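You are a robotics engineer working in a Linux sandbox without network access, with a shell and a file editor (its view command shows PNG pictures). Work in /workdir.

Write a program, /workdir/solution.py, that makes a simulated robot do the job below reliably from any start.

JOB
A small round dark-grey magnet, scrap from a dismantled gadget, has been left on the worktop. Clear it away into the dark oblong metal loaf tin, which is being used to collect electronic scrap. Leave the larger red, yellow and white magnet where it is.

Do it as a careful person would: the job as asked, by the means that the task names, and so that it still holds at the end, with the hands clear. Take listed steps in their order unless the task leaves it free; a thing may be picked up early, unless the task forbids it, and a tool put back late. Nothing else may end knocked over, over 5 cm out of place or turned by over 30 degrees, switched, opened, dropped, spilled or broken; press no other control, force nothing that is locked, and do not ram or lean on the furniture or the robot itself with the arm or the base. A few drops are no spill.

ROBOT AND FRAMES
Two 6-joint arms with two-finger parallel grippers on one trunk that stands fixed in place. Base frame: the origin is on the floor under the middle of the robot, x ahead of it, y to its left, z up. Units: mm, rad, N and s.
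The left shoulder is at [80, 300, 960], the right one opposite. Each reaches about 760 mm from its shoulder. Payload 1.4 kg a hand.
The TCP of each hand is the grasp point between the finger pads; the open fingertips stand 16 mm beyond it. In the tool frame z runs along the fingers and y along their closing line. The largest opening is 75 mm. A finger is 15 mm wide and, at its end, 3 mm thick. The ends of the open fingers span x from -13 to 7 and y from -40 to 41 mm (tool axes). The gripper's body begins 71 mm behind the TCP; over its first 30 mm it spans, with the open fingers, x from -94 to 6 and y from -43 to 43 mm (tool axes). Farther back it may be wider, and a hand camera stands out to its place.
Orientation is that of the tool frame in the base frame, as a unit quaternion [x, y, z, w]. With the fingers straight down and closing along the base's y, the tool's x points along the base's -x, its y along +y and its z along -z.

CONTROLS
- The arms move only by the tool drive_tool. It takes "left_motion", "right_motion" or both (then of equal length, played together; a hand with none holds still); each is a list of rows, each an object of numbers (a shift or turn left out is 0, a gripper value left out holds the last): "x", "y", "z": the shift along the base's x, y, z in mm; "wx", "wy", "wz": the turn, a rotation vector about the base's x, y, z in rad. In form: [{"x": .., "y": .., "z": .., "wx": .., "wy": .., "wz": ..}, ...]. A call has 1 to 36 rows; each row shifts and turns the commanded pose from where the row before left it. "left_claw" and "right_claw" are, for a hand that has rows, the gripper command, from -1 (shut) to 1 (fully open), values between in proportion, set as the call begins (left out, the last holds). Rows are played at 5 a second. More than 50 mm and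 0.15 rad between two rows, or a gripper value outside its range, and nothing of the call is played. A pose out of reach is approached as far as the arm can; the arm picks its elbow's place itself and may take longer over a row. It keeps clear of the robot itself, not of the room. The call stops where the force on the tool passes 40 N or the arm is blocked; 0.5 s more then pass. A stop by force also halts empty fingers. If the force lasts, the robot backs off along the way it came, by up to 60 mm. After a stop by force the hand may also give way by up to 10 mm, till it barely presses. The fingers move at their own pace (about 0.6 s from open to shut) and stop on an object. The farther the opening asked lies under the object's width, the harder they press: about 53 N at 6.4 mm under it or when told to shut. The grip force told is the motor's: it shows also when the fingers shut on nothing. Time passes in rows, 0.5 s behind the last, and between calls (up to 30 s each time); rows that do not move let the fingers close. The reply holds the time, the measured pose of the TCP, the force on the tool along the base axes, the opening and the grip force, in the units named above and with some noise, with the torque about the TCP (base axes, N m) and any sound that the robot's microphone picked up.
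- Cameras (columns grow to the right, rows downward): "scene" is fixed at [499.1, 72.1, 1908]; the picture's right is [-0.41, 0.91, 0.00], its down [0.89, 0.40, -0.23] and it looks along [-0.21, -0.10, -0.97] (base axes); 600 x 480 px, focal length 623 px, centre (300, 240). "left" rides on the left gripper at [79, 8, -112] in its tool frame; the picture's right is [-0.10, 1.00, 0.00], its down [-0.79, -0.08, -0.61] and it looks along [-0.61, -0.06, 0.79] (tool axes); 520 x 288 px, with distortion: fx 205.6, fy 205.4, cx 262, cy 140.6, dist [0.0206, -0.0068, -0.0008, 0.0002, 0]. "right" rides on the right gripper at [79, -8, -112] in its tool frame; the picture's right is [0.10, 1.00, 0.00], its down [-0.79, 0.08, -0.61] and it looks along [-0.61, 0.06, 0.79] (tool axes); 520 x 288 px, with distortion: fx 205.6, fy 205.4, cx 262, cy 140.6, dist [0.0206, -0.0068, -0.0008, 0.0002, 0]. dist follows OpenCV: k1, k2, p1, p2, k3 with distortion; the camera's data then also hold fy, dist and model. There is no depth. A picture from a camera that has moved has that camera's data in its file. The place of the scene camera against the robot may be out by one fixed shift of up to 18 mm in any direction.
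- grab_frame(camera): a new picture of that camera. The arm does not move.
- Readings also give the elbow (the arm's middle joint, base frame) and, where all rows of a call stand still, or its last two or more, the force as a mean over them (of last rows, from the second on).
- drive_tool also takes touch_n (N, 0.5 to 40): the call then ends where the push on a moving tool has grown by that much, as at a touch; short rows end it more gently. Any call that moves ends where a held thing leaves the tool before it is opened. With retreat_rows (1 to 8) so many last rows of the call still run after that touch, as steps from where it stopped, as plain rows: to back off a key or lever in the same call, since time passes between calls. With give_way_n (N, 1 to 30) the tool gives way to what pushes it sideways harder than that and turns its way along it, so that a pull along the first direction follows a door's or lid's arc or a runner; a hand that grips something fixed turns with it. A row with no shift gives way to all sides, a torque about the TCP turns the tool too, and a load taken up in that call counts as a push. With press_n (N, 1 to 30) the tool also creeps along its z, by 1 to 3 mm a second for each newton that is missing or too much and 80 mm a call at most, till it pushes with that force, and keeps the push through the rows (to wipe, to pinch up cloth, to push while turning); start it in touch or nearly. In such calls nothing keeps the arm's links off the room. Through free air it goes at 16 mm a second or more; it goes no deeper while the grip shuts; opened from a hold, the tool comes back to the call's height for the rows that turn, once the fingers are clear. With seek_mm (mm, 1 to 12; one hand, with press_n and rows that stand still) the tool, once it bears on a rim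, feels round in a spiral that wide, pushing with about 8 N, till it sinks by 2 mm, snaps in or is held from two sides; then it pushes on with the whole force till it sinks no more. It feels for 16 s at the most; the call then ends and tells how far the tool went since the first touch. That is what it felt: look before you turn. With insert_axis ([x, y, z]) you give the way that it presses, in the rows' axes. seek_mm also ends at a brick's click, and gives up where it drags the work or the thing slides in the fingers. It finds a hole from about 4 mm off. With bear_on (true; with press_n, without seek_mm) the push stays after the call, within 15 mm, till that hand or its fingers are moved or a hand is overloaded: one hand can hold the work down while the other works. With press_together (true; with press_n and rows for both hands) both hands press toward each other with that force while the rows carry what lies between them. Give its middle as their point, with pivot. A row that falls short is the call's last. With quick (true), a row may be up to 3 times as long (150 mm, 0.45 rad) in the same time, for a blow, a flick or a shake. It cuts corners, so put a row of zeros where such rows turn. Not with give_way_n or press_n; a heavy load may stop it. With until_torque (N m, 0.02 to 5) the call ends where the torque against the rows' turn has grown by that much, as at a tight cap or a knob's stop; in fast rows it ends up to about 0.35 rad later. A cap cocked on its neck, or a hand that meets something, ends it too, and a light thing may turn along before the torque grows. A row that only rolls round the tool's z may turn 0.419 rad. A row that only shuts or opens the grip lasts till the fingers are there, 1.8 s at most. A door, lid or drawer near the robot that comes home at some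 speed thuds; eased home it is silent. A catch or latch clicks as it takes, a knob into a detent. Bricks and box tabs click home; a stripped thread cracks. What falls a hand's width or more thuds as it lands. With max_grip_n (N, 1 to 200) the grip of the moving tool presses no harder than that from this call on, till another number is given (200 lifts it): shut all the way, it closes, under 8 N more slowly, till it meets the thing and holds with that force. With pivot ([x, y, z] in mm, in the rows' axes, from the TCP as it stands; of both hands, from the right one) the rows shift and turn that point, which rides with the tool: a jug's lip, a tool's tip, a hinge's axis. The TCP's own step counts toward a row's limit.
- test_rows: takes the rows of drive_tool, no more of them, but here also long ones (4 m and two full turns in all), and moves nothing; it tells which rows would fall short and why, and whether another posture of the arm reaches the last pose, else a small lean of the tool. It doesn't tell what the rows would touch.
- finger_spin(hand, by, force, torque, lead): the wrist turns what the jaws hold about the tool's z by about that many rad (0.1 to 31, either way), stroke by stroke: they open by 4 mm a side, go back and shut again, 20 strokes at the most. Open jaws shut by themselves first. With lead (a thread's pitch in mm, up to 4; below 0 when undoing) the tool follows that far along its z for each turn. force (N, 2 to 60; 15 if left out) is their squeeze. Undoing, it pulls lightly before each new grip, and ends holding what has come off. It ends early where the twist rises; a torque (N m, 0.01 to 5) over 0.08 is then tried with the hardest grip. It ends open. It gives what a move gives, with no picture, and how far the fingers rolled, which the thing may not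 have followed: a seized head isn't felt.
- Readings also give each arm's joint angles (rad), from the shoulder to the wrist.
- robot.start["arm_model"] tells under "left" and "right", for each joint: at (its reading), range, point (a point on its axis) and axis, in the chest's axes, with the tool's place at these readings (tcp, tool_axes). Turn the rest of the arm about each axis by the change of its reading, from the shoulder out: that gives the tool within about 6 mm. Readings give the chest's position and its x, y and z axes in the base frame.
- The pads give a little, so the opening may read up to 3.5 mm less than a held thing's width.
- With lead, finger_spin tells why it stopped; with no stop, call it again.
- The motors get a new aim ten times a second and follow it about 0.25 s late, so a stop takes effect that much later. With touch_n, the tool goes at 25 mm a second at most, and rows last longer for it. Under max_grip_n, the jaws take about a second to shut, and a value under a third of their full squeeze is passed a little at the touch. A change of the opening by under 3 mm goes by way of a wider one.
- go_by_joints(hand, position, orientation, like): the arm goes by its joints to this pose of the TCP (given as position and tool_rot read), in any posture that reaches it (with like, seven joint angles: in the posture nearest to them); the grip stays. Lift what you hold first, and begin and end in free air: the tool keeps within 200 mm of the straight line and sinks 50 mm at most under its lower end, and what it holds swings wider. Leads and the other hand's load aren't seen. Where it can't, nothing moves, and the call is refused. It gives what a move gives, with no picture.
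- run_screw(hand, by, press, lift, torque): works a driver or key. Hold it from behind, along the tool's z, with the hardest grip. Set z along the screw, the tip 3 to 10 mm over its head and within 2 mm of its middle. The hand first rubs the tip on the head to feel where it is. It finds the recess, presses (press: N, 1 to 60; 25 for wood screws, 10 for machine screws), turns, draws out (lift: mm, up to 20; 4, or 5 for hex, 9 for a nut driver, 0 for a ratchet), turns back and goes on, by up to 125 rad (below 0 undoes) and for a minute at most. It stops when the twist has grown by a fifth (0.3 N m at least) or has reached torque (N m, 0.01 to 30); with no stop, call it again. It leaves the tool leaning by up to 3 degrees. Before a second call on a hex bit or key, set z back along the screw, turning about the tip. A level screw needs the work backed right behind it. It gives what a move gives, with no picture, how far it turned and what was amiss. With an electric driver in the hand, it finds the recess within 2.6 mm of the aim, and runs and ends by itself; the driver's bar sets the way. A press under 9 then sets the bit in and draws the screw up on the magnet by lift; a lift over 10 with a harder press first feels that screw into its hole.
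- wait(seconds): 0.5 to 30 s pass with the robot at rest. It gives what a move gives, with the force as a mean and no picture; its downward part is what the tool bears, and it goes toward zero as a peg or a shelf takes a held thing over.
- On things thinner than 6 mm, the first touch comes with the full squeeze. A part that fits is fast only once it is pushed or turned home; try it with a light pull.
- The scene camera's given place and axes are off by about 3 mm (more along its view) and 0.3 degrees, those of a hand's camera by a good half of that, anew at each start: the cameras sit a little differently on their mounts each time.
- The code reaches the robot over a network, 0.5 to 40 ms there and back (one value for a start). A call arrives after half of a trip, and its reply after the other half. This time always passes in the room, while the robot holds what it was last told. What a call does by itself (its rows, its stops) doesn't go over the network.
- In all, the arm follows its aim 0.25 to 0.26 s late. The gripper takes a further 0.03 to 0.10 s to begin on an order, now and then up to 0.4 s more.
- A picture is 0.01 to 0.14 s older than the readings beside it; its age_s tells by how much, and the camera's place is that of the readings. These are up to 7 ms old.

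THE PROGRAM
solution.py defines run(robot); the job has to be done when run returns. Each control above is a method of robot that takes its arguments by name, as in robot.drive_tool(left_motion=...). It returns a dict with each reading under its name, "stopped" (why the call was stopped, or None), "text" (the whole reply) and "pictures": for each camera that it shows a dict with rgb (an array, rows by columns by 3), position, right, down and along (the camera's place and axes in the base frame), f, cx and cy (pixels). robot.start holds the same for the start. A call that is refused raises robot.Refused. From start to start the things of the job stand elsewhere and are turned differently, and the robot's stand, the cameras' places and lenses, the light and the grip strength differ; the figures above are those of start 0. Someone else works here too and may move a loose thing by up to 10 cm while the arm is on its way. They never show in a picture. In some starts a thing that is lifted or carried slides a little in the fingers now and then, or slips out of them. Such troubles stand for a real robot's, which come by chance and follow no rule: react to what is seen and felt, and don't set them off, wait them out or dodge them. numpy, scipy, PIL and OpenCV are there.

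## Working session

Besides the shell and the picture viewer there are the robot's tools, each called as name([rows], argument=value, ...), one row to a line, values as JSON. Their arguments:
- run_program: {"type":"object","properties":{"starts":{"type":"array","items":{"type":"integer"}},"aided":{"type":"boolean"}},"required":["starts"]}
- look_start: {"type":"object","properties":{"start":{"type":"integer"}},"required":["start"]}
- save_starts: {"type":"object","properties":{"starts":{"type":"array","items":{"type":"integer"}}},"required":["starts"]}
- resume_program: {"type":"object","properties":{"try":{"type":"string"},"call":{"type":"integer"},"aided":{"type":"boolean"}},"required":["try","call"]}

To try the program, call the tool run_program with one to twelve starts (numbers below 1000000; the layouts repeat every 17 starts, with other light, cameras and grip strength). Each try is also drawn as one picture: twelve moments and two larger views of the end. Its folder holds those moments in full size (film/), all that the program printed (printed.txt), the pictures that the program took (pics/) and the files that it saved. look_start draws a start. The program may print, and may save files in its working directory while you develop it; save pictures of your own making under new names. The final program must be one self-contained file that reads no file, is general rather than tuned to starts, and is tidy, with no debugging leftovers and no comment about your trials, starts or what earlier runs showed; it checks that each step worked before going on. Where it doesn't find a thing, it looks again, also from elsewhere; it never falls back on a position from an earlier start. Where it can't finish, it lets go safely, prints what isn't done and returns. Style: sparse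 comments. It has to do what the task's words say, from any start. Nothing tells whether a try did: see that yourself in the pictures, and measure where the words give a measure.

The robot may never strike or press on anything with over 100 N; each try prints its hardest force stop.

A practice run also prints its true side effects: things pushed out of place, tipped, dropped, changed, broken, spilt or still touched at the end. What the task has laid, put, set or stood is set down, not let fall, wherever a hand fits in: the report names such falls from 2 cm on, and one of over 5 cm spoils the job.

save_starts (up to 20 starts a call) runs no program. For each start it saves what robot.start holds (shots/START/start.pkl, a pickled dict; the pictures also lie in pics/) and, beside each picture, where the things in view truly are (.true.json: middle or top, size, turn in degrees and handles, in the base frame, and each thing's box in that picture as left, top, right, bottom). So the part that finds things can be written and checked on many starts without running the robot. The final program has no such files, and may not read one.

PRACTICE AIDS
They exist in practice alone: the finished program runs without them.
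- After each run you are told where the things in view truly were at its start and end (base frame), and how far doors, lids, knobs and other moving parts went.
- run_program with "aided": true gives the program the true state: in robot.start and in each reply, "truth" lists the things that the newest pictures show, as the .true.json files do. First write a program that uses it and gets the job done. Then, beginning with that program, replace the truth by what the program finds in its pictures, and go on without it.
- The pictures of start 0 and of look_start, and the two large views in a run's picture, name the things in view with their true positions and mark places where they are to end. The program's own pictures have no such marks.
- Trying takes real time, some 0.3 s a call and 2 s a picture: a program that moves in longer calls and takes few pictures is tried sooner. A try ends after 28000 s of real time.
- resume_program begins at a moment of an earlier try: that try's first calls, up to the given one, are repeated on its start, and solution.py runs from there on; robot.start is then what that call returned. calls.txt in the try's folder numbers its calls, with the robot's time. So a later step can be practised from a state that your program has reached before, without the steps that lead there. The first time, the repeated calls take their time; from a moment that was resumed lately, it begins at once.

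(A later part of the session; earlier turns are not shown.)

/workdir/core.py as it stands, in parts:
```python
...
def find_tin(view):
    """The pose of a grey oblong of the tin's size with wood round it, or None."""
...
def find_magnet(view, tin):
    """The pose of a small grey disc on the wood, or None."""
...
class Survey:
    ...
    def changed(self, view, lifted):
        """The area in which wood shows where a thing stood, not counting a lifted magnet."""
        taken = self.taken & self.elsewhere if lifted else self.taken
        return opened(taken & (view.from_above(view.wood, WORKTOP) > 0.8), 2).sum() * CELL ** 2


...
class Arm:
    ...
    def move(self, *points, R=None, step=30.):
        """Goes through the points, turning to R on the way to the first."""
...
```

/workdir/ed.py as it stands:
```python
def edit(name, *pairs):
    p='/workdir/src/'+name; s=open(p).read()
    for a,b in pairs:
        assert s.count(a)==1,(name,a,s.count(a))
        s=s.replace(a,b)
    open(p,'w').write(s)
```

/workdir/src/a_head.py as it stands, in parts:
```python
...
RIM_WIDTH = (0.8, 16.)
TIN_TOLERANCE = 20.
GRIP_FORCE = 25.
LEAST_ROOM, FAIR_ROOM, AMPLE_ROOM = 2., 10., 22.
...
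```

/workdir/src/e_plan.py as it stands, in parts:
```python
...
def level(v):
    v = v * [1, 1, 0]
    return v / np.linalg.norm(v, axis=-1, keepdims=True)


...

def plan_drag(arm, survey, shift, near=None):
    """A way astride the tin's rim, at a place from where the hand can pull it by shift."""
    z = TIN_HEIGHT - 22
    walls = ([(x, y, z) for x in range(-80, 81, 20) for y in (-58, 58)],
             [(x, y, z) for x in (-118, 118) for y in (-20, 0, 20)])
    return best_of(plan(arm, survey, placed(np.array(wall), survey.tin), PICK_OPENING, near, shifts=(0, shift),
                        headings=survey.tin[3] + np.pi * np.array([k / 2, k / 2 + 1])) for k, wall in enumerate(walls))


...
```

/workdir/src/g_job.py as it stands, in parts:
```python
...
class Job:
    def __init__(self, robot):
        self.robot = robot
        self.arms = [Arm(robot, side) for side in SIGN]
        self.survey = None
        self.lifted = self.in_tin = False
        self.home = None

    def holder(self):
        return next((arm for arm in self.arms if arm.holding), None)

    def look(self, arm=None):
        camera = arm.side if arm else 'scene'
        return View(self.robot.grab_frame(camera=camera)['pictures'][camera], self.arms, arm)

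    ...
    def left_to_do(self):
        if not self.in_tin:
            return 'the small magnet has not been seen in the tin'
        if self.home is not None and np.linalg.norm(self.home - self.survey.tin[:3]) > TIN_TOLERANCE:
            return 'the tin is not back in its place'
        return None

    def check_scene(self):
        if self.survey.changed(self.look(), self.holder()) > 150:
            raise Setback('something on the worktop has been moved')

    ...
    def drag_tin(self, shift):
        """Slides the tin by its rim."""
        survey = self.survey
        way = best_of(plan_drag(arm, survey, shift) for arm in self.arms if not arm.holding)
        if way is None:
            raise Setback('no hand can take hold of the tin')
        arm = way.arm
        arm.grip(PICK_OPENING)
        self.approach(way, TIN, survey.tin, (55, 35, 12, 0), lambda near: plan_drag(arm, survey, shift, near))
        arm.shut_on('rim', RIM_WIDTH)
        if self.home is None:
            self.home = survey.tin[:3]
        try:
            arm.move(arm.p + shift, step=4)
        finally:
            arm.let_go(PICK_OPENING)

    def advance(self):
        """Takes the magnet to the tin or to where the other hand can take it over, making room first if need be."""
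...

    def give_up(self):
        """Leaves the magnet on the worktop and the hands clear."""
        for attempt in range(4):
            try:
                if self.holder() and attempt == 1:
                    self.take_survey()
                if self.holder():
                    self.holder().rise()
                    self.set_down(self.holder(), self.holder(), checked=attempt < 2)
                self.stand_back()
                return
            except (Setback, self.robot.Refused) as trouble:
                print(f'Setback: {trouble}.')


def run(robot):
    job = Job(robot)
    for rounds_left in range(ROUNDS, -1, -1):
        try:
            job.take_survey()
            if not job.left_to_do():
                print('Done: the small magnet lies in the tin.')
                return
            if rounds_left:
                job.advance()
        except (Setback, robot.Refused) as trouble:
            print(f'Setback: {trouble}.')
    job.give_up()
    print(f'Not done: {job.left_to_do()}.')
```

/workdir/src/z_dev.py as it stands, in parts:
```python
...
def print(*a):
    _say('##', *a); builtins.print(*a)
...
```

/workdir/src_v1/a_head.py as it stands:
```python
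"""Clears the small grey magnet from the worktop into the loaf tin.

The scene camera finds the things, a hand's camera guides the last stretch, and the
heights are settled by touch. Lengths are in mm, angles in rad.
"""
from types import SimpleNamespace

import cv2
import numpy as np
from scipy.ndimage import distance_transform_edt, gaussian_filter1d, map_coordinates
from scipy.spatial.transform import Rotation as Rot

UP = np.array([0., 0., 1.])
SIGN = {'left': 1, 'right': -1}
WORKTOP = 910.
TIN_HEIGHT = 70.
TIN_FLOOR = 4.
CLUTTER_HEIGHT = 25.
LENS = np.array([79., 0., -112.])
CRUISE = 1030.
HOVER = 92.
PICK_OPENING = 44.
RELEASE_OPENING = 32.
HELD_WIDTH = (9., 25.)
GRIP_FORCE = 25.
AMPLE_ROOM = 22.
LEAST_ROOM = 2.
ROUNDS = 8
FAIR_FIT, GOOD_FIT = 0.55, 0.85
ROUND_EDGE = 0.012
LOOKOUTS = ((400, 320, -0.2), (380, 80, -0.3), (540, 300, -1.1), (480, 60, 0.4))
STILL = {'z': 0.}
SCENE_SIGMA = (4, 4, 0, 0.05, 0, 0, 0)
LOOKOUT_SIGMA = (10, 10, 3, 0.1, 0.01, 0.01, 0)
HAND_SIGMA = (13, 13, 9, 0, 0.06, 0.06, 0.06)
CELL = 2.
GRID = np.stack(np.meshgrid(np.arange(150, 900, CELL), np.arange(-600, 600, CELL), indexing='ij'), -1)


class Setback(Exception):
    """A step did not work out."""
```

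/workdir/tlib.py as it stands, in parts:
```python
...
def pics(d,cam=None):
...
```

View /workdir/runs/011_start6/film.png

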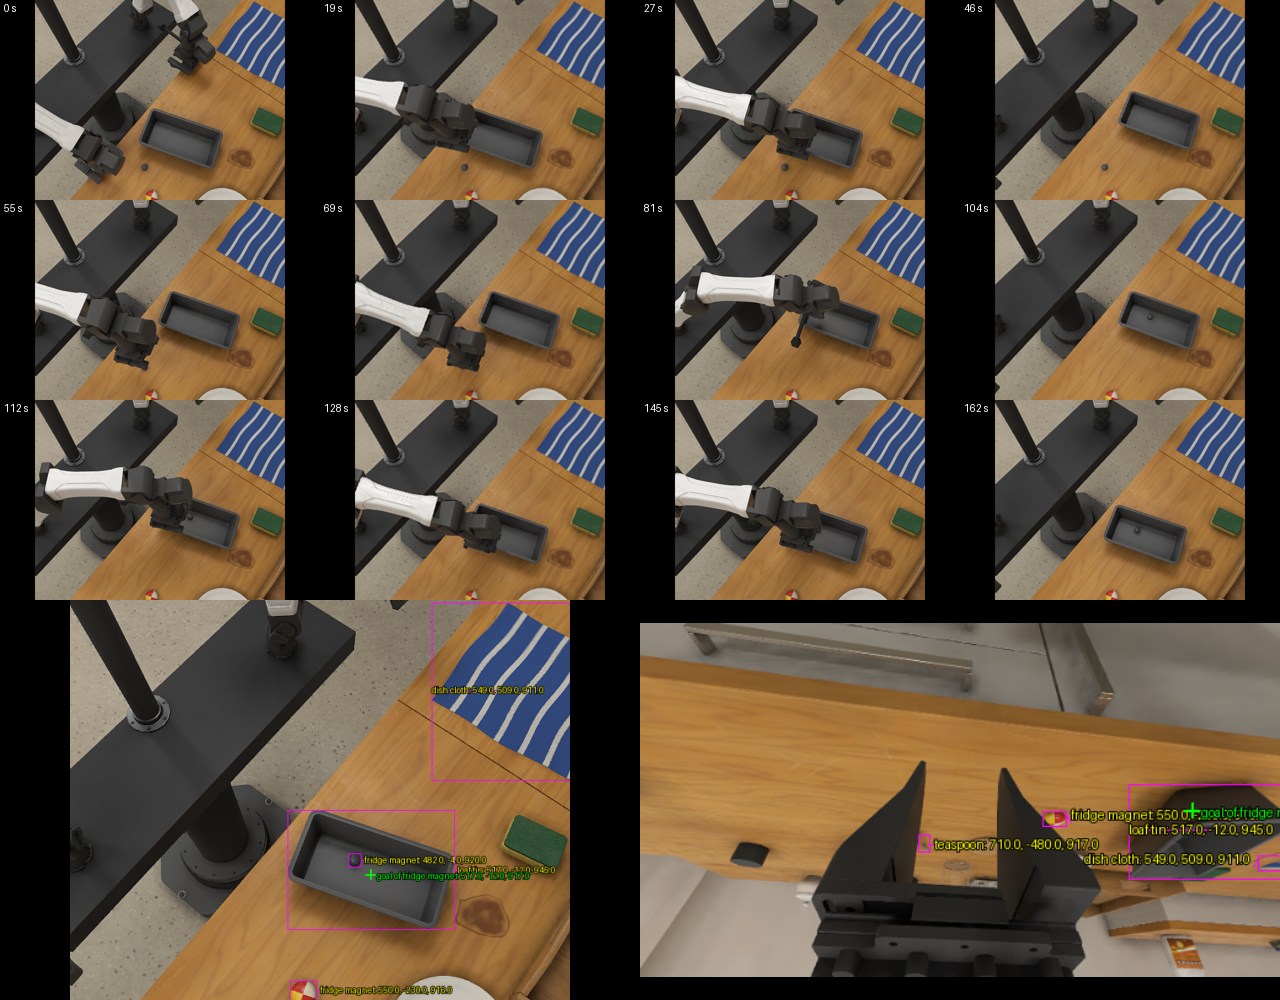

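```bash
cd /workdir && grep -B12 "## Setback" runs/010_start1/out.txt | cut -c1-140; grep -h "changed" runs/008*/out.txt runs/009*/out.txt runs/01[01]*/out.txt | awk '{print $2}' | sort -n | uniq -c | tr '\n' ';'; python3 - <<'EOF'
from tlib import *
S=pics('runs/010_start1','scene');print([(p.n,p.parked) for p in S])
v=S[0].view();tin=find_tin(v);mag=find_magnet(v,tin);print(tin,mag)
EOF
grep -E "plan|fit" runs/010_start1/out.txt | head -14 | cut -c1-140
```

```text
   plan left pick clear 43.79 score 21.83 blind 0 [416. -68. 910.] yaw/pitch/roll [-45.9  27.   -0. ] lean 0.30
   plan right pick clear 67.75 score 21.83 blind 0 [ 416. -104.  910.] yaw/pitch/roll [28.8 27.  -0. ] lean 0.30
   plan left pick clear 67.75 score 21.83 blind 0 [ 416. -104.  910.] yaw/pitch/roll [-48.6  27.   -0. ] lean 0.45
   plan right pick clear 47.09 score 21.83 blind 0 [450. -78. 910.] yaw/pitch/roll [29.6 27.  -0. ] lean 0.30
   plan left pick clear 37.36 score 21.83 blind 0 [450. -78. 910.] yaw/pitch/roll [-44.1  27.   -0. ] lean 0.45
   plan right pick clear 26.00 score 21.83 blind 0 [402. -34. 910.] yaw/pitch/roll [37.9 27.  -0. ] lean 0.30
   plan left pick clear 28.33 score 21.13 blind 0 [402. -34. 910.] yaw/pitch/roll [-24.3  27.   -0. ] lean 0.30
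   plan right pick clear 22.50 score 21.83 blind 0 [438. -40. 910.] yaw/pitch/roll [34.5 27.  -0. ] lean 0.30
   plan left pick clear 22.99 score 21.13 blind 0 [438. -40. 910.] yaw/pitch/roll [-22.  27.   0.] lean 0.15
  51 72.30 r d [-184.5   69.1    9.3] err [ 4.  -1.2  6. ] p [ 343.4 -103.5 1036. ] F [3.3 0.9 2.8] w 19.40 
   TRUTH ('frid', [354.0, -106.0, 1020.0], 19.0, 3)
   changed 272.00
## Setback: something on the worktop has been moved.
      1 52.00;      2 56.00;      1 272.00;      1 8988.00;      1 17792.00;[(7, True), (27, False), (30, False), (33, False), (36, False), (52, False), (54, True), (59, False), (62, False), (65, False), (68, False), (81, True)]
[469.4 153.2 910.    1.2   0.   -0.   -0. ] [ 574.  -149.7  910.     0.    -0.     0.    -0. ]
   fit tin True 0.95 3.93 [489.3 156.2 910.2] [74.5  0.3  0.2 -0. ] sd [1.2 0.8 1.5 0.5 0.3 0.3 0. ]
   fit tin True 0.90 0.58 [493.2 158.6 907.3] [74.5  1.   0.   0.7] sd [2.7 1.5 1.9 0.  0.4 0.4 0.6]
   fit tin True 0.95 1.84 [466.9 158.9 910.6] [74.5  1.9  0.1  0.6] sd [0.7 1.3 1.3 0.  0.3 0.3 0.3]
   fit tin True 0.96 0.91 [478.8 152.5 909.7] [74.5  0.6 -0.8  0.3] sd [0.6 0.7 0.9 0.  0.4 0.2 0.3]
   fit tin True 1.00 1.30 [475.9 148.8 910.5] [74.5  1.6 -0.5  0.8] sd [2.  1.7 0.4 0.  0.5 0.8 0.5]
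   fit tin True 0.75 1.43 [484.8 157.5 907.4] [74.5 -4.7  0.1  0.3] sd [10.6  6.5  5.1  0.   0.8  1.6  1.4]
   fit tin True 0.96 4.20 [449.7 165.9 907.5] [74.5 -5.7 -1.2  7.6] sd [2.6 2.  2.9 0.  0.5 0.9 0.3]
   fit mag True 1.00 0.27 [ 628.5 -140.9  910.5] [ 0.   0.   0.1 -0. ] sd [4.9 1.6 2.7 5.7 0.6 0.5 0. ]
   plan left place clear 18.57 score 18.40 blind 0 [495.6 133.7 914. ] yaw/pitch/roll [-18.5  27.   -0. ] lean 0.30
   plan right place clear 8.17 score 5.62 blind 0 [484.4 116.1 914. ] yaw/pitch/roll [66.7 39.  -0. ] lean 0.45
   plan left pick None
   plan right pick clear 31.96 score 20.99 blind 0 [ 628.5 -140.9  910. ] yaw/pitch/roll [15.6 33.   0. ] lean 0.60
   fit mag True 1.00 3.20 [ 590.4 -145.7  917.6] [ 0.  -0.7 -2.8 -0.8] sd [5.8 6.4 4.6 0.  2.8 2.7 3.3]
   fit mag True 1.00 0.81 [ 586.8 -147.4  918.2] [ 0.  -1.2 -2.4 -0.6] sd [4.7 5.5 3.8 0.  2.6 2.6 3.3]
```

```bash
cd /workdir && python3 - <<'EOF'
from ed import edit
edit('a_head.py',("TIN_TOLERANCE = 20.\n","TIN_TOLERANCE = 25.\nDRAG_SLACK = 12.\n"))
edit('e_plan.py',("shifts=(0, shift),","shifts=(0, overdrawn(shift)),"),
("def plan_drag(","def overdrawn(shift):\n    \"\"\"The hand's travel that moves the tin by shift, given the play in the joints.\"\"\"\n    return shift + DRAG_SLACK * level(shift)\n\n\ndef plan_drag("))
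edit('g_job.py',("arm.move(arm.p + shift, step=4)","arm.move(arm.p + overdrawn(shift), step=4)"),
("""        if not self.in_tin:
            return 'the small magnet has not been seen in the tin'
        if self.home is not None and np.linalg.norm(self.home - self.survey.tin[:3]) > TIN_TOLERANCE:
            return 'the tin is not back in its place'
        return None
""","""        left = [] if self.in_tin else ['the small magnet has not been seen in the tin']
        if self.home is not None and np.linalg.norm(self.home - self.survey.tin[:3]) > TIN_TOLERANCE:
            left.append('the tin is not back in its place')
        return left
"""),
("""        if self.survey.changed(self.look(), self.holder()) > 150:
""","""        \"\"\"Watches for things being moved; if it keeps raising the alarm, the hand's camera is relied on instead.\"\"\"
        if self.alarms < 4 and self.survey.changed(self.look(), self.holder()) > 150:
            self.alarms += 1
"""),
("        self.home = None\n","        self.home = None\n        self.alarms = 0\n"),
("def give_up(self):\n        \"\"\"Leaves the magnet on the worktop and the hands clear.","def withdraw(self):\n        \"\"\"Leaves the hands clear, and a magnet that is still held on the worktop."),
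("""            if not job.left_to_do():
                print('Done: the small magnet lies in the tin.')
                return
            if rounds_left:
                job.advance()
""","""            if not rounds_left or not job.left_to_do():
                break
            job.advance()
"""),
("""    job.give_up()
    print(f'Not done: {job.left_to_do()}.')
""","""    job.withdraw()
    left = job.left_to_do()
    print(f'Not done: {"; ".join(left)}.' if left else 'Done: the small magnet lies in the tin.')
"""))
EOF
sh build.sh
```

```text
(no output)
```

run_program(starts=[34,35,36,37,38,39,42,44,46,47,49,50])

```text
start 34: the program ran to its end; ended at 60 s after 51 calls; force stops 0; side effects: none; picture: runs/012_start34/film.png
truly, at the start (base frame, mm): fridge magnet middle [388.0, -70.0, 916.0], turned 9.0 degrees; loaf tin middle [389.0, 141.0, 945.0], turned 90.0 degrees; dish cloth middle [499.0, 509.0, 911.0]; fridge magnet middle [500.0, -230.0, 916.0], turned -180.0 degrees; sponge middle [660.0, 210.0, 926.0]; left top drawer middle [522.0, -585.0, 761.0], slid to 0.0 (shut 0.0, open 420.0)
truly, at the end (base frame, mm): fridge magnet middle [409.0, 99.0, 920.0], turned -23.0 degrees; loaf tin middle [389.0, 139.0, 945.0], turned 89.0 degrees; dish cloth middle [499.0, 509.0, 911.0]; fridge magnet middle [500.0, -230.0, 916.0], turned -180.0 degrees; teaspoon middle [660.0, -480.0, 917.0], turned -165.0 degrees; left top drawer middle [522.0, -585.0, 761.0], slid to 0.0 (shut 0.0, open 420.0); coaster middle [660.0, -320.0, 913.0], turned -180.0 degrees
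truly, parts that move: left top drawer slides from 0 (shut) to 420 (open) mm: 0 at the start, 0 to 0 on the way, 0 at the end
Done: the small magnet lies in the tin.

start 35: the program ran to its end; ended at 174 s after 120 calls; force stops 0; side effects: none; picture: runs/012_start35/film.png
truly, at the start (base frame, mm): fridge magnet middle [582.0, -154.0, 916.0], turned 1.0 degrees; loaf tin middle [475.0, 152.0, 945.0], turned 68.0 degrees; fridge magnet middle [550.0, -230.0, 916.0], turned -180.0 degrees; dish cloth middle [549.0, 509.0, 911.0]; sponge middle [710.0, 210.0, 926.0]; coaster middle [710.0, -320.0, 913.0], turned -180.0 degrees; left top drawer middle [572.0, -585.0, 761.0], slid to 0.0 (shut 0.0, open 420.0)
truly, at the end (base frame, mm): fridge magnet middle [518.0, 85.0, 920.0], turned 54.0 degrees; loaf tin middle [506.0, 121.0, 945.0], turned 70.0 degrees; dish cloth middle [549.0, 509.0, 911.0]; fridge magnet middle [550.0, -230.0, 916.0], turned -180.0 degrees
truly, parts that move: left top drawer slides from 0 (shut) to 420 (open) mm: 0 at the start, 0 to 0 on the way, 0 at the end
Setback: the magnet slipped out of the fingers.
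Done: the small magnet lies in the tin.

start 36: the program ran to its end; ended at 70 s after 52 calls; force stops 0; side effects: none; picture: runs/012_start36/film.png
truly, at the start (base frame, mm): fridge magnet middle [621.0, -175.0, 916.0], turned 103.0 degrees; loaf tin middle [532.0, 103.0, 945.0], turned 78.0 degrees; fridge magnet middle [600.0, -230.0, 916.0], turned -180.0 degrees; dish cloth middle [599.0, 509.0, 911.0]; left top drawer middle [622.0, -585.0, 761.0], slid to 0.0 (shut 0.0, open 420.0)
truly, at the end (base frame, mm): fridge magnet middle [546.0, 67.0, 920.0], turned 42.0 degrees; loaf tin middle [531.0, 102.0, 945.0], turned 78.0 degrees; dish cloth middle [599.0, 509.0, 911.0]; fridge magnet middle [600.0, -230.0, 916.0], turned -180.0 degrees
truly, parts that move: left top drawer slides from 0 (shut) to 420 (open) mm: 0 at the start, 0 to 0 on the way, 0 at the end
Done: the small magnet lies in the tin.

start 37: the program ran to its end; ended at 529 s after 254 calls; force stops 0; side effects: loaf tin was pushed out of place; picture: runs/012_start37/film.png
truly, at the start (base frame, mm): fridge magnet middle [529.0, -52.0, 916.0], turned -175.0 degrees; loaf tin middle [485.0, 127.0, 945.0], turned -108.0 degrees; fridge magnet middle [550.0, -280.0, 916.0], turned -180.0 degrees; dish cloth middle [549.0, 459.0, 911.0]; sponge middle [710.0, 160.0, 926.0]; coaster middle [710.0, -370.0, 913.0], turned -180.0 degrees
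truly, at the end (base frame, mm): fridge magnet middle [529.0, -52.0, 916.0], turned -175.0 degrees; loaf tin middle [457.0, 69.0, 945.0], turned -101.0 degrees; dish cloth middle [549.0, 459.0, 911.0]; fridge magnet middle [550.0, -280.0, 916.0], turned -180.0 degrees
Setback: something on the worktop has been moved.
Setback: the magnet is not where it was.
Setback: the magnet is not where it was.
Setback: the magnet is not where it was.
Setback: the magnet is not where it was.
Setback: the magnet is not where it was.
Setback: the magnet is not where it was.
Setback: the magnet is not where it was.
Setback: the magnet is not where it was.
Setback: the magnet is not where it was.
Setback: the magnet is not where it was.
Setback: the magnet is not where it was.
Not done: the small magnet has not been seen in the tin.

start 38: the program ran to its end; ended at 117 s after 94 calls; force stops 0; side effects: none; picture: runs/012_start38/film.png
truly, at the start (base frame, mm): fridge magnet middle [646.0, -82.0, 916.0], turned -137.0 degrees; loaf tin middle [553.0, 211.0, 945.0], turned -85.0 degrees; fridge magnet middle [600.0, -230.0, 916.0], turned -180.0 degrees; dish cloth middle [599.0, 509.0, 911.0]; left top drawer middle [622.0, -585.0, 761.0], slid to 0.0 (shut 0.0, open 420.0)
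truly, at the end (base frame, mm): fridge magnet middle [563.0, 224.0, 920.0], turned -74.0 degrees; loaf tin middle [553.0, 213.0, 945.0], turned -85.0 degrees; dish cloth middle [599.0, 509.0, 911.0]; fridge magnet middle [600.0, -230.0, 916.0], turned -180.0 degrees
truly, parts that move: left top drawer slides from 0 (shut) to 420 (open) mm: 0 at the start, 0 to 0 on the way, 0 at the end; kitchen scale tare button slides from 0 (shut) to 2 (open) mm: -0 at the start, -0 to -0 on the way, -0 at the end; pantry cupboard door turns from 0 (shut) to 100 (open) degrees: 0 at the start, 0 to 0 on the way, 0 at the end
Done: the small magnet lies in the tin.

start 39: the program ran to its end; ended at 119 s after 92 calls; force stops 0; side effects: none; picture: runs/012_start39/film.png
truly, at the start (base frame, mm): fridge magnet middle [592.0, -130.0, 916.0], turned 124.0 degrees; loaf tin middle [459.0, 174.0, 945.0], turned 20.0 degrees; fridge magnet middle [550.0, -230.0, 916.0], turned -180.0 degrees; dish cloth middle [549.0, 509.0, 911.0]; coaster middle [710.0, -320.0, 913.0], turned -180.0 degrees
truly, at the end (base frame, mm): fridge magnet middle [506.0, 180.0, 920.0], turned 105.0 degrees; loaf tin middle [459.0, 174.0, 945.0], turned 20.0 degrees; dish cloth middle [549.0, 509.0, 911.0]; fridge magnet middle [550.0, -230.0, 916.0], turned -180.0 degrees
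truly, parts that move: kitchen scale tare button slides from 0 (shut) to 2 (open) mm: -0 at the start, -0 to -0 on the way, -0 at the end; pantry cupboard door turns from 0 (shut) to 100 (open) degrees: 0 at the start, 0 to 0 on the way, 0 at the end
Done: the small magnet lies in the tin.

start 42: the program ran to its end; ended at 56 s after 49 calls; force stops 0; side effects: none; picture: runs/012_start42/film.png
truly, at the start (base frame, mm): fridge magnet middle [412.0, -200.0, 916.0], turned 46.0 degrees; loaf tin middle [574.0, 15.0, 945.0], turned 2.0 degrees; dish cloth middle [499.0, 459.0, 911.0]; fridge magnet middle [500.0, -280.0, 916.0], turned -180.0 degrees; sponge middle [660.0, 160.0, 926.0]; teaspoon middle [660.0, -530.0, 917.0], turned -165.0 degrees; left top drawer middle [522.0, -635.0, 761.0], slid to 0.0 (shut 0.0, open 420.0); coaster middle [660.0, -370.0, 913.0], turned -180.0 degrees
truly, at the end (base frame, mm): fridge magnet middle [540.0, 35.0, 920.0], turned 109.0 degrees; loaf tin middle [573.0, 14.0, 945.0], turned 3.0 degrees; dish cloth middle [499.0, 459.0, 911.0]; fridge magnet middle [500.0, -280.0, 916.0], turned -180.0 degrees; teaspoon middle [660.0, -530.0, 917.0], turned -165.0 degrees; coaster middle [660.0, -370.0, 913.0], turned -180.0 degrees; left top drawer middle [522.0, -635.0, 761.0], slid to 0.0 (shut 0.0, open 420.0)
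truly, parts that move: left top drawer slides from 0 (shut) to 420 (open) mm: 0 at the start, 0 to 0 on the way, 0 at the end
Done: the small magnet lies in the tin.

start 44: the program ran to its end; ended at 59 s after 50 calls; force stops 0; side effects: none; picture: runs/012_start44/film.png
truly, at the start (base frame, mm): fridge magnet middle [478.0, 22.0, 916.0], turned 112.0 degrees; loaf tin middle [400.0, 238.0, 945.0], turned 0.0 degrees; fridge magnet middle [500.0, -180.0, 916.0], turned -180.0 degrees; dish cloth middle [499.0, 559.0, 911.0]; coaster middle [660.0, -270.0, 913.0], turned -180.0 degrees; left top drawer middle [522.0, -535.0, 761.0], slid to 0.0 (shut 0.0, open 420.0)
truly, at the end (base frame, mm): fridge magnet middle [359.0, 223.0, 920.0], turned 55.0 degrees; loaf tin middle [400.0, 238.0, 945.0], turned 0.0 degrees; dish cloth middle [499.0, 559.0, 911.0]; fridge magnet middle [500.0, -180.0, 916.0], turned -180.0 degrees; teaspoon middle [660.0, -430.0, 917.0], turned -165.0 degrees; left top drawer middle [522.0, -535.0, 761.0], slid to 0.0 (shut 0.0, open 420.0); sponge middle [660.0, 260.0, 926.0]
truly, parts that move: left top drawer slides from 0 (shut) to 420 (open) mm: 0 at the start, 0 to 0 on the way, 0 at the end
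Done: the small magnet lies in the tin.

start 46: the program ran to its end; ended at 75 s after 56 calls; force stops 0; side effects: none; picture: runs/012_start46/film.png
truly, at the start (base frame, mm): fridge magnet middle [617.0, -180.0, 916.0], turned 157.0 degrees; loaf tin middle [494.0, 76.0, 945.0], turned 141.0 degrees; fridge magnet middle [550.0, -230.0, 916.0], turned -180.0 degrees; dish cloth middle [549.0, 509.0, 911.0]; sponge middle [710.0, 210.0, 926.0]; coaster middle [710.0, -320.0, 913.0], turned -180.0 degrees
truly, at the end (base frame, mm): fridge magnet middle [465.0, 124.0, 920.0], turned -161.0 degrees; loaf tin middle [494.0, 75.0, 945.0], turned 142.0 degrees; dish cloth middle [549.0, 509.0, 911.0]; fridge magnet middle [550.0, -230.0, 916.0], turned -180.0 degrees
truly, parts that move: kitchen scale tare button slides from 0 (shut) to 2 (open) mm: -0 at the start, -0 to -0 on the way, -0 at the end; left top drawer slides from 0 (shut) to 420 (open) mm: 0 at the start, 0 to 0 on the way, 0 at the end
Done: the small magnet lies in the tin.

start 47: the program ran to its end; ended at 219 s after 158 calls; force stops 0; side effects: none; picture: runs/012_start47/film.png
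truly, at the start (base frame, mm): fridge magnet middle [564.0, 9.0, 916.0], turned 142.0 degrees; loaf tin middle [550.0, 110.0, 945.0], turned -180.0 degrees; fridge magnet middle [550.0, -230.0, 916.0], turned -180.0 degrees; dish cloth middle [549.0, 509.0, 911.0]; sponge middle [710.0, 210.0, 926.0]; coaster middle [710.0, -320.0, 913.0], turned -180.0 degrees
truly, at the end (base frame, mm): fridge magnet middle [512.0, 118.0, 920.0], turned -49.0 degrees; loaf tin middle [535.0, 130.0, 945.0], turned 179.0 degrees; fridge magnet middle [550.0, -230.0, 916.0], turned -180.0 degrees
truly, parts that move: left top drawer slides from 0 (shut) to 420 (open) mm: 0 at the start, 0 to 0 on the way, 0 at the end
Setback: the magnet slipped out of the fingers.
Done: the small magnet lies in the tin.

start 49: the program ran to its end; ended at 134 s after 99 calls; force stops 0; side effects: none; picture: runs/012_start49/film.png
truly, at the start (base frame, mm): fridge magnet middle [619.0, -101.0, 916.0], turned -132.0 degrees; loaf tin middle [515.0, 177.0, 945.0], turned -109.0 degrees; fridge magnet middle [600.0, -230.0, 916.0], turned -180.0 degrees; dish cloth middle [599.0, 509.0, 911.0]; left top drawer middle [622.0, -585.0, 761.0], slid to 0.0 (shut 0.0, open 420.0)
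truly, at the end (base frame, mm): fridge magnet middle [531.0, 92.0, 920.0], turned -177.0 degrees; loaf tin middle [518.0, 126.0, 945.0], turned -108.0 degrees; dish cloth middle [599.0, 509.0, 911.0]; fridge magnet middle [600.0, -230.0, 916.0], turned -180.0 degrees
truly, parts that move: left top drawer slides from 0 (shut) to 420 (open) mm: 0 at the start, 0 to 0 on the way, 0 at the end
Setback: something on the worktop has been moved.
Done: the small magnet lies in the tin.

start 50: the program ran to its end; ended at 71 s after 52 calls; force stops 0; side effects: none; picture: runs/012_start50/film.png
truly, at the start (base frame, mm): fridge magnet middle [627.0, -52.0, 916.0], turned -107.0 degrees; loaf tin middle [466.0, 66.0, 945.0], turned -58.0 degrees; fridge magnet middle [550.0, -280.0, 916.0], turned -180.0 degrees; dish cloth middle [549.0, 459.0, 911.0]; sponge middle [710.0, 160.0, 926.0]; coaster middle [710.0, -370.0, 913.0], turned -180.0 degrees
truly, at the end (base frame, mm): fridge magnet middle [506.0, 30.0, 920.0], turned -121.0 degrees; loaf tin middle [466.0, 66.0, 945.0], turned -58.0 degrees; dish cloth middle [549.0, 459.0, 911.0]; fridge magnet middle [550.0, -280.0, 916.0], turned -180.0 degrees
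Done: the small magnet lies in the tin.
```

```bash
cd /workdir && sed -n 7,62p runs/012_start37/out.txt | cut -c1-150; grep "fit tin" runs/012_start37/out.txt | cut -c1-70; for s in 35 47; do echo == $s; grep -E "##|NOTE|changed|plan.*drag|fit tin.* 0\.   -?0\. +0\. \]|fit mag.*2\.[89]" runs/012_start$s/out.txt | cut -c1-100; done
```

```text
   fit tin True 0.81 1.22 [489.4 129.  910. ] [72.4 -0.   0.  -0. ] sd [0.3 0.4 0.  0.2 0.  0.  0. ]
   fit mag True 1.00 0.20 [532.8 -48.  910. ] [ 0.  0.  0. -0.] sd [0.4 0.4 0.  2.8 0.  0.  0. ]
   plan left pick clear 2.31 score -22.25 blind 3 [532.8 -48.  910. ] yaw/pitch/roll [-62.8  32.4 -10. ] lean 0.60
   plan right pick clear 24.77 score 18.41 blind 0 [532.8 -48.  910. ] yaw/pitch/roll [78.1 39.   0. ] lean 0.45
   plan left place clear 17.91 score 17.74 blind 0 [512.9 163.5 914. ] yaw/pitch/roll [-21.7  27.   -0. ] lean 0.30
   plan right place clear 12.98 score 7.31 blind 0 [497.5  94.9 914. ] yaw/pitch/roll [-11.5  38.5  -8. ] lean 0.60
  8 19.70 r d [0. 0. 0.] err [ 0.8 -0.3  1.3] p [ 269.4 -430.  1057.9] F [ 0.1  0.9 -1.2] w 44.50 
  9 23.20 r d [203.5 281.7 -22.9] err [ 2.  -1.3  4.8] p [ 474.9 -149.6 1039.8] F [ 0.4 -0.8 -0.4] w 44.50 
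   fit mag True 1.00 0.80 [532.6 -47.3 915.3] [ 0.  -1.4  1.2 -0.1] sd [7.4 6.6 6.1 0.  2.5 2.7 3. ]
  12 25.40 r d [ 19.6  76.5 -16.3] err [-2.1  0.   1.7] p [ 492.4  -73.1 1025.2] F [-2.7 -1.4 -0.9] w 44.50 
   changed 16.00
   fit mag True 1.00 0.78 [530.1 -43.7 918.5] [0.  0.  1.3 0.9] sd [4.2 2.6 2.3 0.  1.4 2.4 1.3]
  15 27.00 r d [ 14.4  11.2 -35.5] err [ 3.2 -4.8 10.1] p [510.  -66.7 999.8] F [ 0.1 -1.   1.1] w 44.50 
   changed 10764.00
## Setback: something on the worktop has been moved.
  17 28.50 r d [-12.1  -6.3  30.2] err [ -0.4   2.2 -24.9] p [ 497.5  -70.8 1005.1] F [ 1.1 -0.5 -1.6] w 44.50 
  18 29.70 r d [-9.9 -5.2 24.9] err [0.  2.  2.4] p [ 487.6  -74.  1032.4] F [ 1.   0.  -1.3] w 44.50 
  19 33.20 r d [-217.6 -356.    27.6] err [-0.2  2.7  8. ] p [ 269.8 -427.3 1068. ] F [ 0.9  1.2 -1.4] w 44.50 
   fit tin True 0.81 0.40 [461.8  72.4 910. ] [78.9 -0.  -0.   0. ] sd [0.2 0.4 0.  0.2 0.  0.  0. ]
   fit mag False 0.77 0.21 [532. -48. 910.] [0. 0. 0. 0.] sd [4.  4.  0.  2.9 0.  0.  0. ]
   round 0.0003
  21 37.20 l d [ 131.2 -106.8   11.2] err [1.  1.5 2.7] p [ 401.5  322.3 1074.2] F [-6.3 -1.2 -5.6] w 75.00 
   fit tin True 0.86 0.87 [457.5  67.  908.9] [78.9 -1.1  1.8 -0.9] sd [2.7 1.6 2.9 0.  0.4 0.4 0.5]
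   round 0.0037
  23 40.60 l d [ -21.5 -242.3   -4.2] err [ 1.3  0.3 -1.7] p [ 381.3   80.3 1068.3] F [-3.3  2.7 -3.2] w 75.00 
   fit tin True 0.93 1.16 [455.   64.4 912.6] [78.9  1.   2.4 -0.7] sd [0.7 2.  0.6 0.  0.5 0.3 0.5]
   round 0.0140
  25 43.70 l d [158.7 219.7   1.7] err [-53.6 -79.8   0.4] p [ 486.4  220.2 1070.4] F [-7.2  0.3 -5.6] w 75.00  left hand out of reach, approached as 
   fit tin True 0.82 1.10 [454.1  66.  910.6] [78.9 -0.7  2.4 -0.9] sd [1.  0.8 1.7 0.  0.5 0.7 0.2]
   round 0.0040
  27 46.60 l d [  -6.4 -160.2   -0.4] err [ 4.  71.8 -0.1] p [ 484.   131.8 1069.9] F [ 4.8 -0.1  3. ] w 75.00  left hand out of reach, approached as 
   fit tin True 1.00 0.85 [459.2  63.8 912.4] [78.9  0.4  1.3 -0.5] sd [2.8 1.  1.3 0.  0.5 0.8 0.5]
   round 0.0085
  29 51.10 l d [-214.   298.2   -9.9] err [-4.5  4.1 -5.7] p [ 265.5  434.1 1054.3] F [2.2 1.2 1.3] w 75.00 
  30 53.00 r d [130.2 107.3   2. ] err [-2.8 -0.7  0.1] p [ 397.2 -321.1 1070.8] F [-6.  -0.3 -4.5] w 44.50 
   fit tin True 0.93 1.00 [460.   72.5 907.4] [78.9 -0.8  3.2  0. ] sd [3.8 2.8 2.5 0.  0.4 0.7 0.7]
   round 0.0047
  32 56.50 r d [-17.2 241.1  -0.8] err [ 0.7 -0.3  0.1] p [ 380.7  -80.3 1070.1] F [-3.6 -3.3 -3.8] w 44.50 
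   fit tin True 0.80 1.26 [455.8  77.5 910.2] [78.9 -3.   2.3  0.3] sd [1.4 0.8 2.2 0.  0.3 0.6 0.3]
   fit mag True 1.00 0.23 [531.7 -49.4 910.4] [-0.  -0.   0.1 -0. ] sd [3.8 1.9 2.7 5.6 0.6 0.5 0. ]
  34 60.60 r d [-110.7 -349.7  -10.1] err [-0.4  0.5 -0.8] p [ 269.6 -429.5 1059.2] F [-1.6  1.5 -1.5] w 44.50 
   plan left pick None
   plan right pick clear 3.00 score -22.24 blind 3 [531.7 -49.4 910. ] yaw/pitch/roll [-36.4  23.6 -10. ] lean 0.60
   plan left place clear 19.84 score 18.56 blind 0 [481.3 109.3 914. ] yaw/pitch/roll [-9.5 30.  -0. ] lean 0.15
   plan right place clear 17.95 score 15.20 blind 0 [471.8  29.7 914. ] yaw/pitch/roll [-7.2 33.  -0. ] lean 0.60
  35 66.50 r d [0. 0. 0.] err [ 0.1 -0.1  0.2] p [ 269.7 -429.6 1059.4] F [-0.6  1.4 -1.5] w 44.50 
  36 70.00 r d [173.7 373.5 -15.9] err [ 2.  -0.4  1.9] p [ 445.4  -56.5 1045.4] F [-4.3 -4.3 -4.1] w 44.50 
   fit mag False 0.39 1.11 [529.  -45.1 918.5] [0.  0.  1.3 0.9] sd [13.  13.   9.   0.   3.4  3.4  3.4]
   fit flip False 0.31 0.94 [529.  -45.1 918.5] [0.  0.  1.3 0.9] sd [13.  13.   9.   0.   3.4  3.4  3.4]
   fit mag False 0.36 1.05 [529.  -45.1 918.5] [0.  0.  1.3 0.9] sd [13.6 13.6  9.8  0.   3.6  3.6  3.6]
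   fit flip False 0.31 0.89 [529.  -45.1 918.5] [0.  0.  1.3 0.9] sd [13.6 13.6  9.8  0.   3.6  3.6  3.6]
   fit mag False 0.39 1.11 [529.  -45.1 918.5] [0.  0.  1.3 0.9] sd [13.  13.   9.   0.   3.4  3.4  3.4]
## Setback: the magnet is not where it was.
  39 74.10 r d [-175.4 -373.5   14.6] err [-0.2  0.4 -3.2] p [ 269.8 -429.6 1056.8] F [-1.4  1.4 -3. ] w 44.50 
   fit tin True 0.81 0.40 [461.8  72.4 910. ] [78.9 -0.  -0.   0. ] sd [0.2 0.4 0.  0.2 0.  0.  0. ]
   fit mag False 0.77 0.21 [532. -48. 910.] [0. 0. 0. 0.] sd [4.  4.  0.  2.9 0.  0.  0. ]
   fit tin True 0.81 1.22 [489.4 129.  910. ] [72.4 -0.   0.  -0. ] sd
   fit tin True 0.81 0.40 [461.8  72.4 910. ] [78.9 -0.  -0.   0. ] sd
   fit tin True 0.86 0.87 [457.5  67.  908.9] [78.9 -1.1  1.8 -0.9] sd
   fit tin True 0.93 1.16 [455.   64.4 912.6] [78.9  1.   2.4 -0.7] sd
   fit tin True 0.82 1.10 [454.1  66.  910.6] [78.9 -0.7  2.4 -0.9] sd
   fit tin True 1.00 0.85 [459.2  63.8 912.4] [78.9  0.4  1.3 -0.5] sd
   fit tin True 0.93 1.00 [460.   72.5 907.4] [78.9 -0.8  3.2  0. ] sd
   fit tin True 0.80 1.26 [455.8  77.5 910.2] [78.9 -3.   2.3  0.3] sd
   fit tin True 0.81 0.40 [461.8  72.4 910. ] [78.9 -0.  -0.   0. ] sd
   fit tin True 0.88 0.88 [457.2  67.2 908.7] [78.9 -1.1  1.9 -0.8] sd
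   fit tin True 0.91 1.19 [454.7  63.9 912.9] [78.9  1.   2.3 -0.7] sd
   fit tin True 0.80 1.01 [455.6  67.  910.8] [78.9 -0.6  2.4 -1. ] sd
   fit tin True 1.00 0.83 [459.4  63.9 912.3] [78.9  0.4  1.3 -0.5] sd
   fit tin True 0.93 0.97 [460.6  71.6 907.4] [78.9 -0.9  3.  -0.2] sd
   fit tin True 0.81 1.29 [455.7  77.8 909.8] [78.9 -3.   2.4  0.3] sd
   fit tin True 0.80 0.40 [461.8  72.3 910. ] [78.9 -0.  -0.   0. ] sd
   fit tin True 0.88 0.90 [457.1  66.9 908.6] [78.9 -1.2  1.8 -0.9] sd
   fit tin True 0.93 1.18 [455.3  64.1 912.5] [78.9  1.1  2.5 -0.7] sd
   fit tin True 0.80 0.98 [455.6  66.8 910.8] [78.9 -0.7  2.3 -1. ] sd
   fit tin True 1.00 0.82 [459.2  64.2 912.3] [78.9  0.4  1.3 -0.5] sd
   fit tin True 0.91 0.95 [460.4  72.1 907.8] [78.9 -0.8  3.  -0.1] sd
   fit tin True 0.77 1.34 [455.9  78.1 909.3] [78.9 -3.1  2.6  0.1] sd
   fit tin True 0.80 0.40 [461.8  72.3 910. ] [78.9 -0.  -0.   0. ] sd
   fit tin True 0.89 0.87 [457.8  66.8 908.1] [78.9 -1.2  1.8 -0.8] sd
   fit tin True 0.93 1.17 [454.9  64.  912.8] [78.9  1.   2.3 -0.7] sd
   fit tin True 0.77 1.04 [454.4  67.1 910.6] [78.9 -0.6  2.3 -1. ] sd
   fit tin True 1.00 0.83 [459.5  63.9 912.5] [78.9  0.4  1.2 -0.4] sd
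   fit tin True 0.91 0.97 [460.1  72.2 907.7] [78.9 -0.8  3.1 -0. ] sd
   fit tin True 0.79 1.30 [455.5  77.9 909.8] [78.9 -3.   2.4  0.2] sd
   fit tin True 0.80 0.40 [461.8  72.3 910. ] [78.9 -0.  -0.   0. ] sd
   fit tin True 0.86 0.87 [457.4  66.8 908.4] [78.9 -1.2  1.7 -0.9] sd
   fit tin True 0.93 1.16 [455.   64.3 912.7] [78.9  1.1  2.3 -0.7] sd
   fit tin True 0.86 1.01 [454.6  67.2 910.8] [78.9 -0.5  2.3 -0.9] sd
   fit tin True 1.00 0.89 [459.1  63.8 913. ] [78.9  0.3  1.4 -0.7] sd
   fit tin True 0.92 0.99 [459.9  72.3 907.5] [78.9 -0.8  3.1 -0.1] sd
   fit tin True 0.79 1.26 [455.8  77.6 910.2] [78.9 -3.1  2.2  0.2] sd
   fit tin True 0.80 0.40 [461.8  72.4 910. ] [78.9 -0.  -0.   0. ] sd
   fit tin True 0.87 0.89 [457.1  66.8 908.5] [78.9 -1.1  1.8 -0.9] sd
   fit tin True 0.92 1.19 [454.5  63.9 912.6] [78.9  1.   2.3 -0.7] sd
   fit tin True 0.78 1.02 [454.5  66.7 910.6] [78.9 -0.7  2.2 -0.9] sd
   fit tin True 1.00 0.98 [459.7  63.5 913.9] [78.9  0.4  1.7 -0.5] sd
   fit tin True 0.92 0.95 [460.4  71.8 907.8] [78.9 -0.8  3.  -0.1] sd
   fit tin True 0.79 1.27 [455.9  77.4 909.7] [78.9 -3.1  2.3  0.3] sd
   fit tin True 0.80 0.40 [461.8  72.3 910. ] [78.9 -0.  -0.   0. ] sd
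   fit tin True 0.88 0.86 [458.1  67.3 908.1] [78.9 -1.1  1.8 -1. ] sd
   fit tin True 0.92 1.19 [454.6  64.  912.8] [78.9  1.   2.3 -0.7] sd
   fit tin True 0.77 0.99 [455.6  66.3 911. ] [78.9 -0.7  2.2 -0.8] sd
   fit tin True 1.00 0.85 [459.5  63.7 912.5] [78.9  0.4  1.3 -0.5] sd
   fit tin True 0.93 0.96 [459.9  71.7 908.2] [78.9 -0.7  3.1 -0. ] sd
   fit tin True 0.80 1.26 [455.9  77.6 910.1] [78.9 -3.   2.3  0.2] sd
   fit tin True 0.80 0.40 [461.8  72.3 910. ] [78.9 -0.  -0.   0. ] sd
   fit tin True 0.89 0.86 [457.6  67.1 908. ] [78.9 -1.1  1.7 -0.8] sd
   fit tin True 0.92 1.18 [454.6  64.1 912.7] [78.9  1.   2.3 -0.7] sd
   fit tin True 0.86 0.96 [454.6  67.3 911. ] [78.9 -0.6  2.  -0.9] sd
   fit tin True 1.00 0.85 [459.1  64.1 912.5] [78.9  0.3  1.4 -0.6] sd
   fit tin True 0.93 0.95 [460.2  71.9 908. ] [78.9 -0.8  3.1 -0. ] sd
   fit tin True 0.83 1.26 [455.5  77.4 910.4] [78.9 -3.   2.2  0.3] sd
   fit tin True 0.80 0.40 [461.8  72.3 910. ] [78.9 -0.  -0.   0. ] sd
   fit tin True 0.87 0.87 [456.9  67.3 908.8] [78.9 -1.1  1.8 -0.9] sd
   fit tin True 0.92 1.16 [455.   64.1 912.4] [78.9  1.   2.4 -0.7] sd
   fit tin True 0.85 1.03 [454.4  67.1 910.4] [78.9 -0.4  2.4 -1. ] sd
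   fit tin True 1.00 0.88 [458.9  63.8 912.8] [78.9  0.3  1.4 -0.7] sd
   fit tin True 0.89 0.98 [460.4  71.2 907. ] [78.9 -1.   3.  -0.2] sd
   fit tin True 0.79 1.28 [455.7  77.7 909.6] [78.9 -3.   2.4  0.3] sd
   fit tin True 0.80 0.40 [461.8  72.3 910. ] [78.9 -0.  -0.   0. ] sd
   fit tin True 0.88 0.87 [457.5  66.8 908.2] [78.9 -1.1  1.8 -0.8] sd
   fit tin True 0.92 1.16 [454.9  64.2 912.4] [78.9  1.1  2.4 -0.7] sd
   fit tin True 0.83 0.94 [455.   67.1 911.1] [78.9 -0.7  1.9 -0.9] sd
   fit tin True 1.00 0.84 [459.3  63.9 912.4] [78.9  0.4  1.3 -0.5] sd
   fit tin True 0.88 0.92 [459.8  72.  907.9] [78.9 -0.8  2.9  0. ] sd
   fit tin True 0.79 1.30 [455.8  78.  909.5] [78.9 -3.   2.4  0.3] sd
   fit tin True 0.80 0.40 [461.8  72.3 910. ] [78.9 -0.  -0.   0. ] sd
   fit tin True 0.87 0.90 [457.4  66.3 908.2] [78.9 -1.1  1.8 -0.9] sd
   fit tin True 0.93 1.15 [455.   64.5 912.5] [78.9  1.1  2.4 -0.6] sd
   fit tin True 0.85 1.02 [454.1  66.8 910.6] [78.9 -0.5  2.2 -0.7] sd
   fit tin True 1.00 0.89 [459.1  63.5 912.6] [78.9  0.3  1.4 -0.6] sd
   fit tin True 0.94 0.98 [460.5  72.  906.8] [78.9 -0.8  3.  -0.1] sd
   fit tin True 0.79 1.30 [455.7  77.7 909.5] [78.9 -3.1  2.4  0.2] sd
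   fit tin True 0.80 0.40 [461.8  72.3 910. ] [78.9 -0.  -0.   0. ] sd
   fit tin True 0.88 0.88 [457.1  66.7 908.5] [78.9 -1.2  1.7 -0.8] sd
   fit tin True 0.93 1.19 [454.9  63.9 912.6] [78.9  1.   2.4 -0.8] sd
   fit tin True 0.81 1.03 [454.5  66.8 911.1] [78.9 -0.6  2.2 -1. ] sd
   fit tin True 1.00 0.86 [459.3  63.7 912.5] [78.9  0.4  1.4 -0.5] sd
   fit tin True 0.91 0.98 [460.3  72.6 907.4] [78.9 -0.8  3.1 -0.1] sd
   fit tin True 0.78 1.29 [456.   78.1 909.5] [78.9 -3.   2.4  0.2] sd
== 35
   fit mag True 1.00 0.54 [ 579.7 -151.3  910. ] [ 0.  0.  0. -0.] sd [0.5 0.5 0.  2.8 0.  0.  0. ]
   fit mag True 1.00 0.68 [ 583.6 -147.   912.2] [-0.  -1.   1.1 -0.3] sd [6.6 7.6 6.1 0.  2.9 2.5 3
NOTE miss [ 1.2  1.4 -3.3] pitch/roll [27.9  1. ] w 43.80
## Setback: the magnet slipped out of the fingers.
   fit mag False 0.69 0.94 [ 660. -486.  910.] [0. 0. 0. 0.] sd [4.  4.  0.  2.9 0.  0.  0. ]
   plan left drag None
   plan left drag clear 18.00 score 17.27 blind 0 [547.3 210.4 958. ] yaw/pitch/roll [-20.  30.   0.
   plan left drag None
   plan left drag clear 18.00 score 17.27 blind 0 [547.3 210.4 958. ] yaw/pitch/roll [-20.  30.   0.
   plan right drag clear 18.00 score 16.01 blind 0 [431.9  63.  958. ] yaw/pitch/roll [70. 33. -0.] 
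   plan right drag clear 18.00 score 11.93 blind 0 [485.3 -18.2 958. ] yaw/pitch/roll [-20.  48.  -0
NOTE miss [-0.3  0.4  1. ] pitch/roll [29.1  0.4] w 44.10
   fit mag True 1.00 0.15 [443.7 -13.5 910. ] [-0. -0. -0. -0.] sd [0.5 0.5 0.  2.8 0.  0.  0. ]
   fit mag True 0.88 0.73 [445.2 -12.9 912.9] [-0.  -5.8 -0.6 -0.8] sd [7.6 7.4 6.3 0.  2.5 2.8 3. ]
   fit mag True 0.97 0.48 [439.3 -12.9 917.5] [ 0.  -5.4 -1.   1.7] sd [1.2 1.5 0.9 0.  1.3 1.4 1.5]
   fit mag False 0.85 0.76 [439.3 -12.9 917.5] [ 0.  -5.4 -1.   1.7] sd [1.4 1.7 1.2 0.  1.3 1.5 1.5
NOTE miss [ 0.7 -1.6 -0.5] pitch/roll [38.2  0.4] w 44.10
NOTE rest [-1.3 -0.8 -2.9] pitch/roll [39.1 -8.4] w 19.40
   fit mag False 0.62 0.93 [ 660. -486.  910.] [0. 0. 0. 0.] sd [4.  4.  0.  2.9 0.  0.  0. ]
## Done: the small magnet lies in the tin.
== 47
   fit mag True 1.00 0.24 [560.5   6.9 910. ] [-0. -0.  0. -0.] sd [0.4 0.4 0.  2.8 0.  0.  0. ]
   fit mag True 0.88 0.77 [560.6   5.8 905.3] [ 0.   1.7 -0.9  0.1] sd [8.4 8.1 6.9 0.  2.4 2.6 2.9]
   fit mag True 1.00 0.46 [563.4   4.9 905. ] [ 0.   1.8 -0.7 -1.2] sd [4.2 2.8 2.5 0.  1.4 2.3 1.3]
NOTE miss [ 1.1 -2.  -2.7] pitch/roll [45.2  0.9] w 44.20
## Setback: the magnet slipped out of the fingers.
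   fit mag True 0.93 0.28 [482.5  37.5 910.6] [-0.2 -0.1  0.  -0. ] sd [3.4 2.9 2.7 5.6 0.5 0.6 0. ]
   plan left drag clear 18.00 score 17.08 blind 0 [527.2 164.6 958. ] yaw/pitch/roll [-0.2 27.  -0. 
   plan left drag clear 18.00 score 14.38 blind 0 [429.   86.9 958. ] yaw/pitch/roll [-90.2  33.   -
   plan left drag clear 18.00 score 17.08 blind 0 [527.2 164.6 958. ] yaw/pitch/roll [-0.2 27.  -0. 
   plan left drag clear 18.00 score 14.38 blind 0 [429.   86.9 958. ] yaw/pitch/roll [-90.2  33.   -
   plan right drag clear 18.00 score 13.92 blind 0 [486.9  48.7 958. ] yaw/pitch/roll [-0.2 45.  -0.
   plan right drag clear 18.00 score 13.15 blind 0 [429.  106.9 958. ] yaw/pitch/roll [89.8 45.  -0.
NOTE miss [-1.1  0.6  1. ] pitch/roll [27.  -0.2] w 43.90
   fit mag True 1.00 0.08 [484.2  39.7 910. ] [ 0.  0.  0. -0.] sd [0.4 0.5 0.  2.8 0.  0.  0. ]
   fit mag True 0.88 0.37 [487.3  36.3 905.4] [-0.   1.3 -0.8 -1.2] sd [4.1 2.7 2.9 0.  1.1 2.4 1.3]
NOTE miss [ 0.6  0.  -1.3] pitch/roll [38.   0.4] w 44.10
NOTE rest [ 0.5 -0.9 -4.6] pitch/roll [27.9  0.3] w 18.60
   fit mag True 1.00 0.25 [425.1 -47.5 910. ] [ 0. -0. -0.  0.] sd [0.4 0.4 0.  2.8 0.  0.  0. ]
   fit mag True 1.00 0.56 [424.  -44.4 915.4] [-0.   1.3  0.4 -2.2] sd [6.3 6.2 4.8 0.  2.8 2.8 3.3]
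   fit mag True 1.00 0.47 [424.1 -46.3 917. ] [ 0.   0.6 -0.1 -2.9] sd [4.1 3.8 2.7 0.  2.2 2.3 2. ]
   fit mag True 1.00 0.33 [423.7 -47.4 917.4] [ 0.  -0.  -0.  -2.9] sd [2.2 2.1 1.6 0.  1.7 1.7 2. ]
NOTE miss [2.3 1.1 1.2] pitch/roll [27.3 -0.6] w 43.80
NOTE rest [-0.9  4.5  1.3] pitch/roll [29.1 -9.1] w 19.10
## Done: the small magnet lies in the tin.
```

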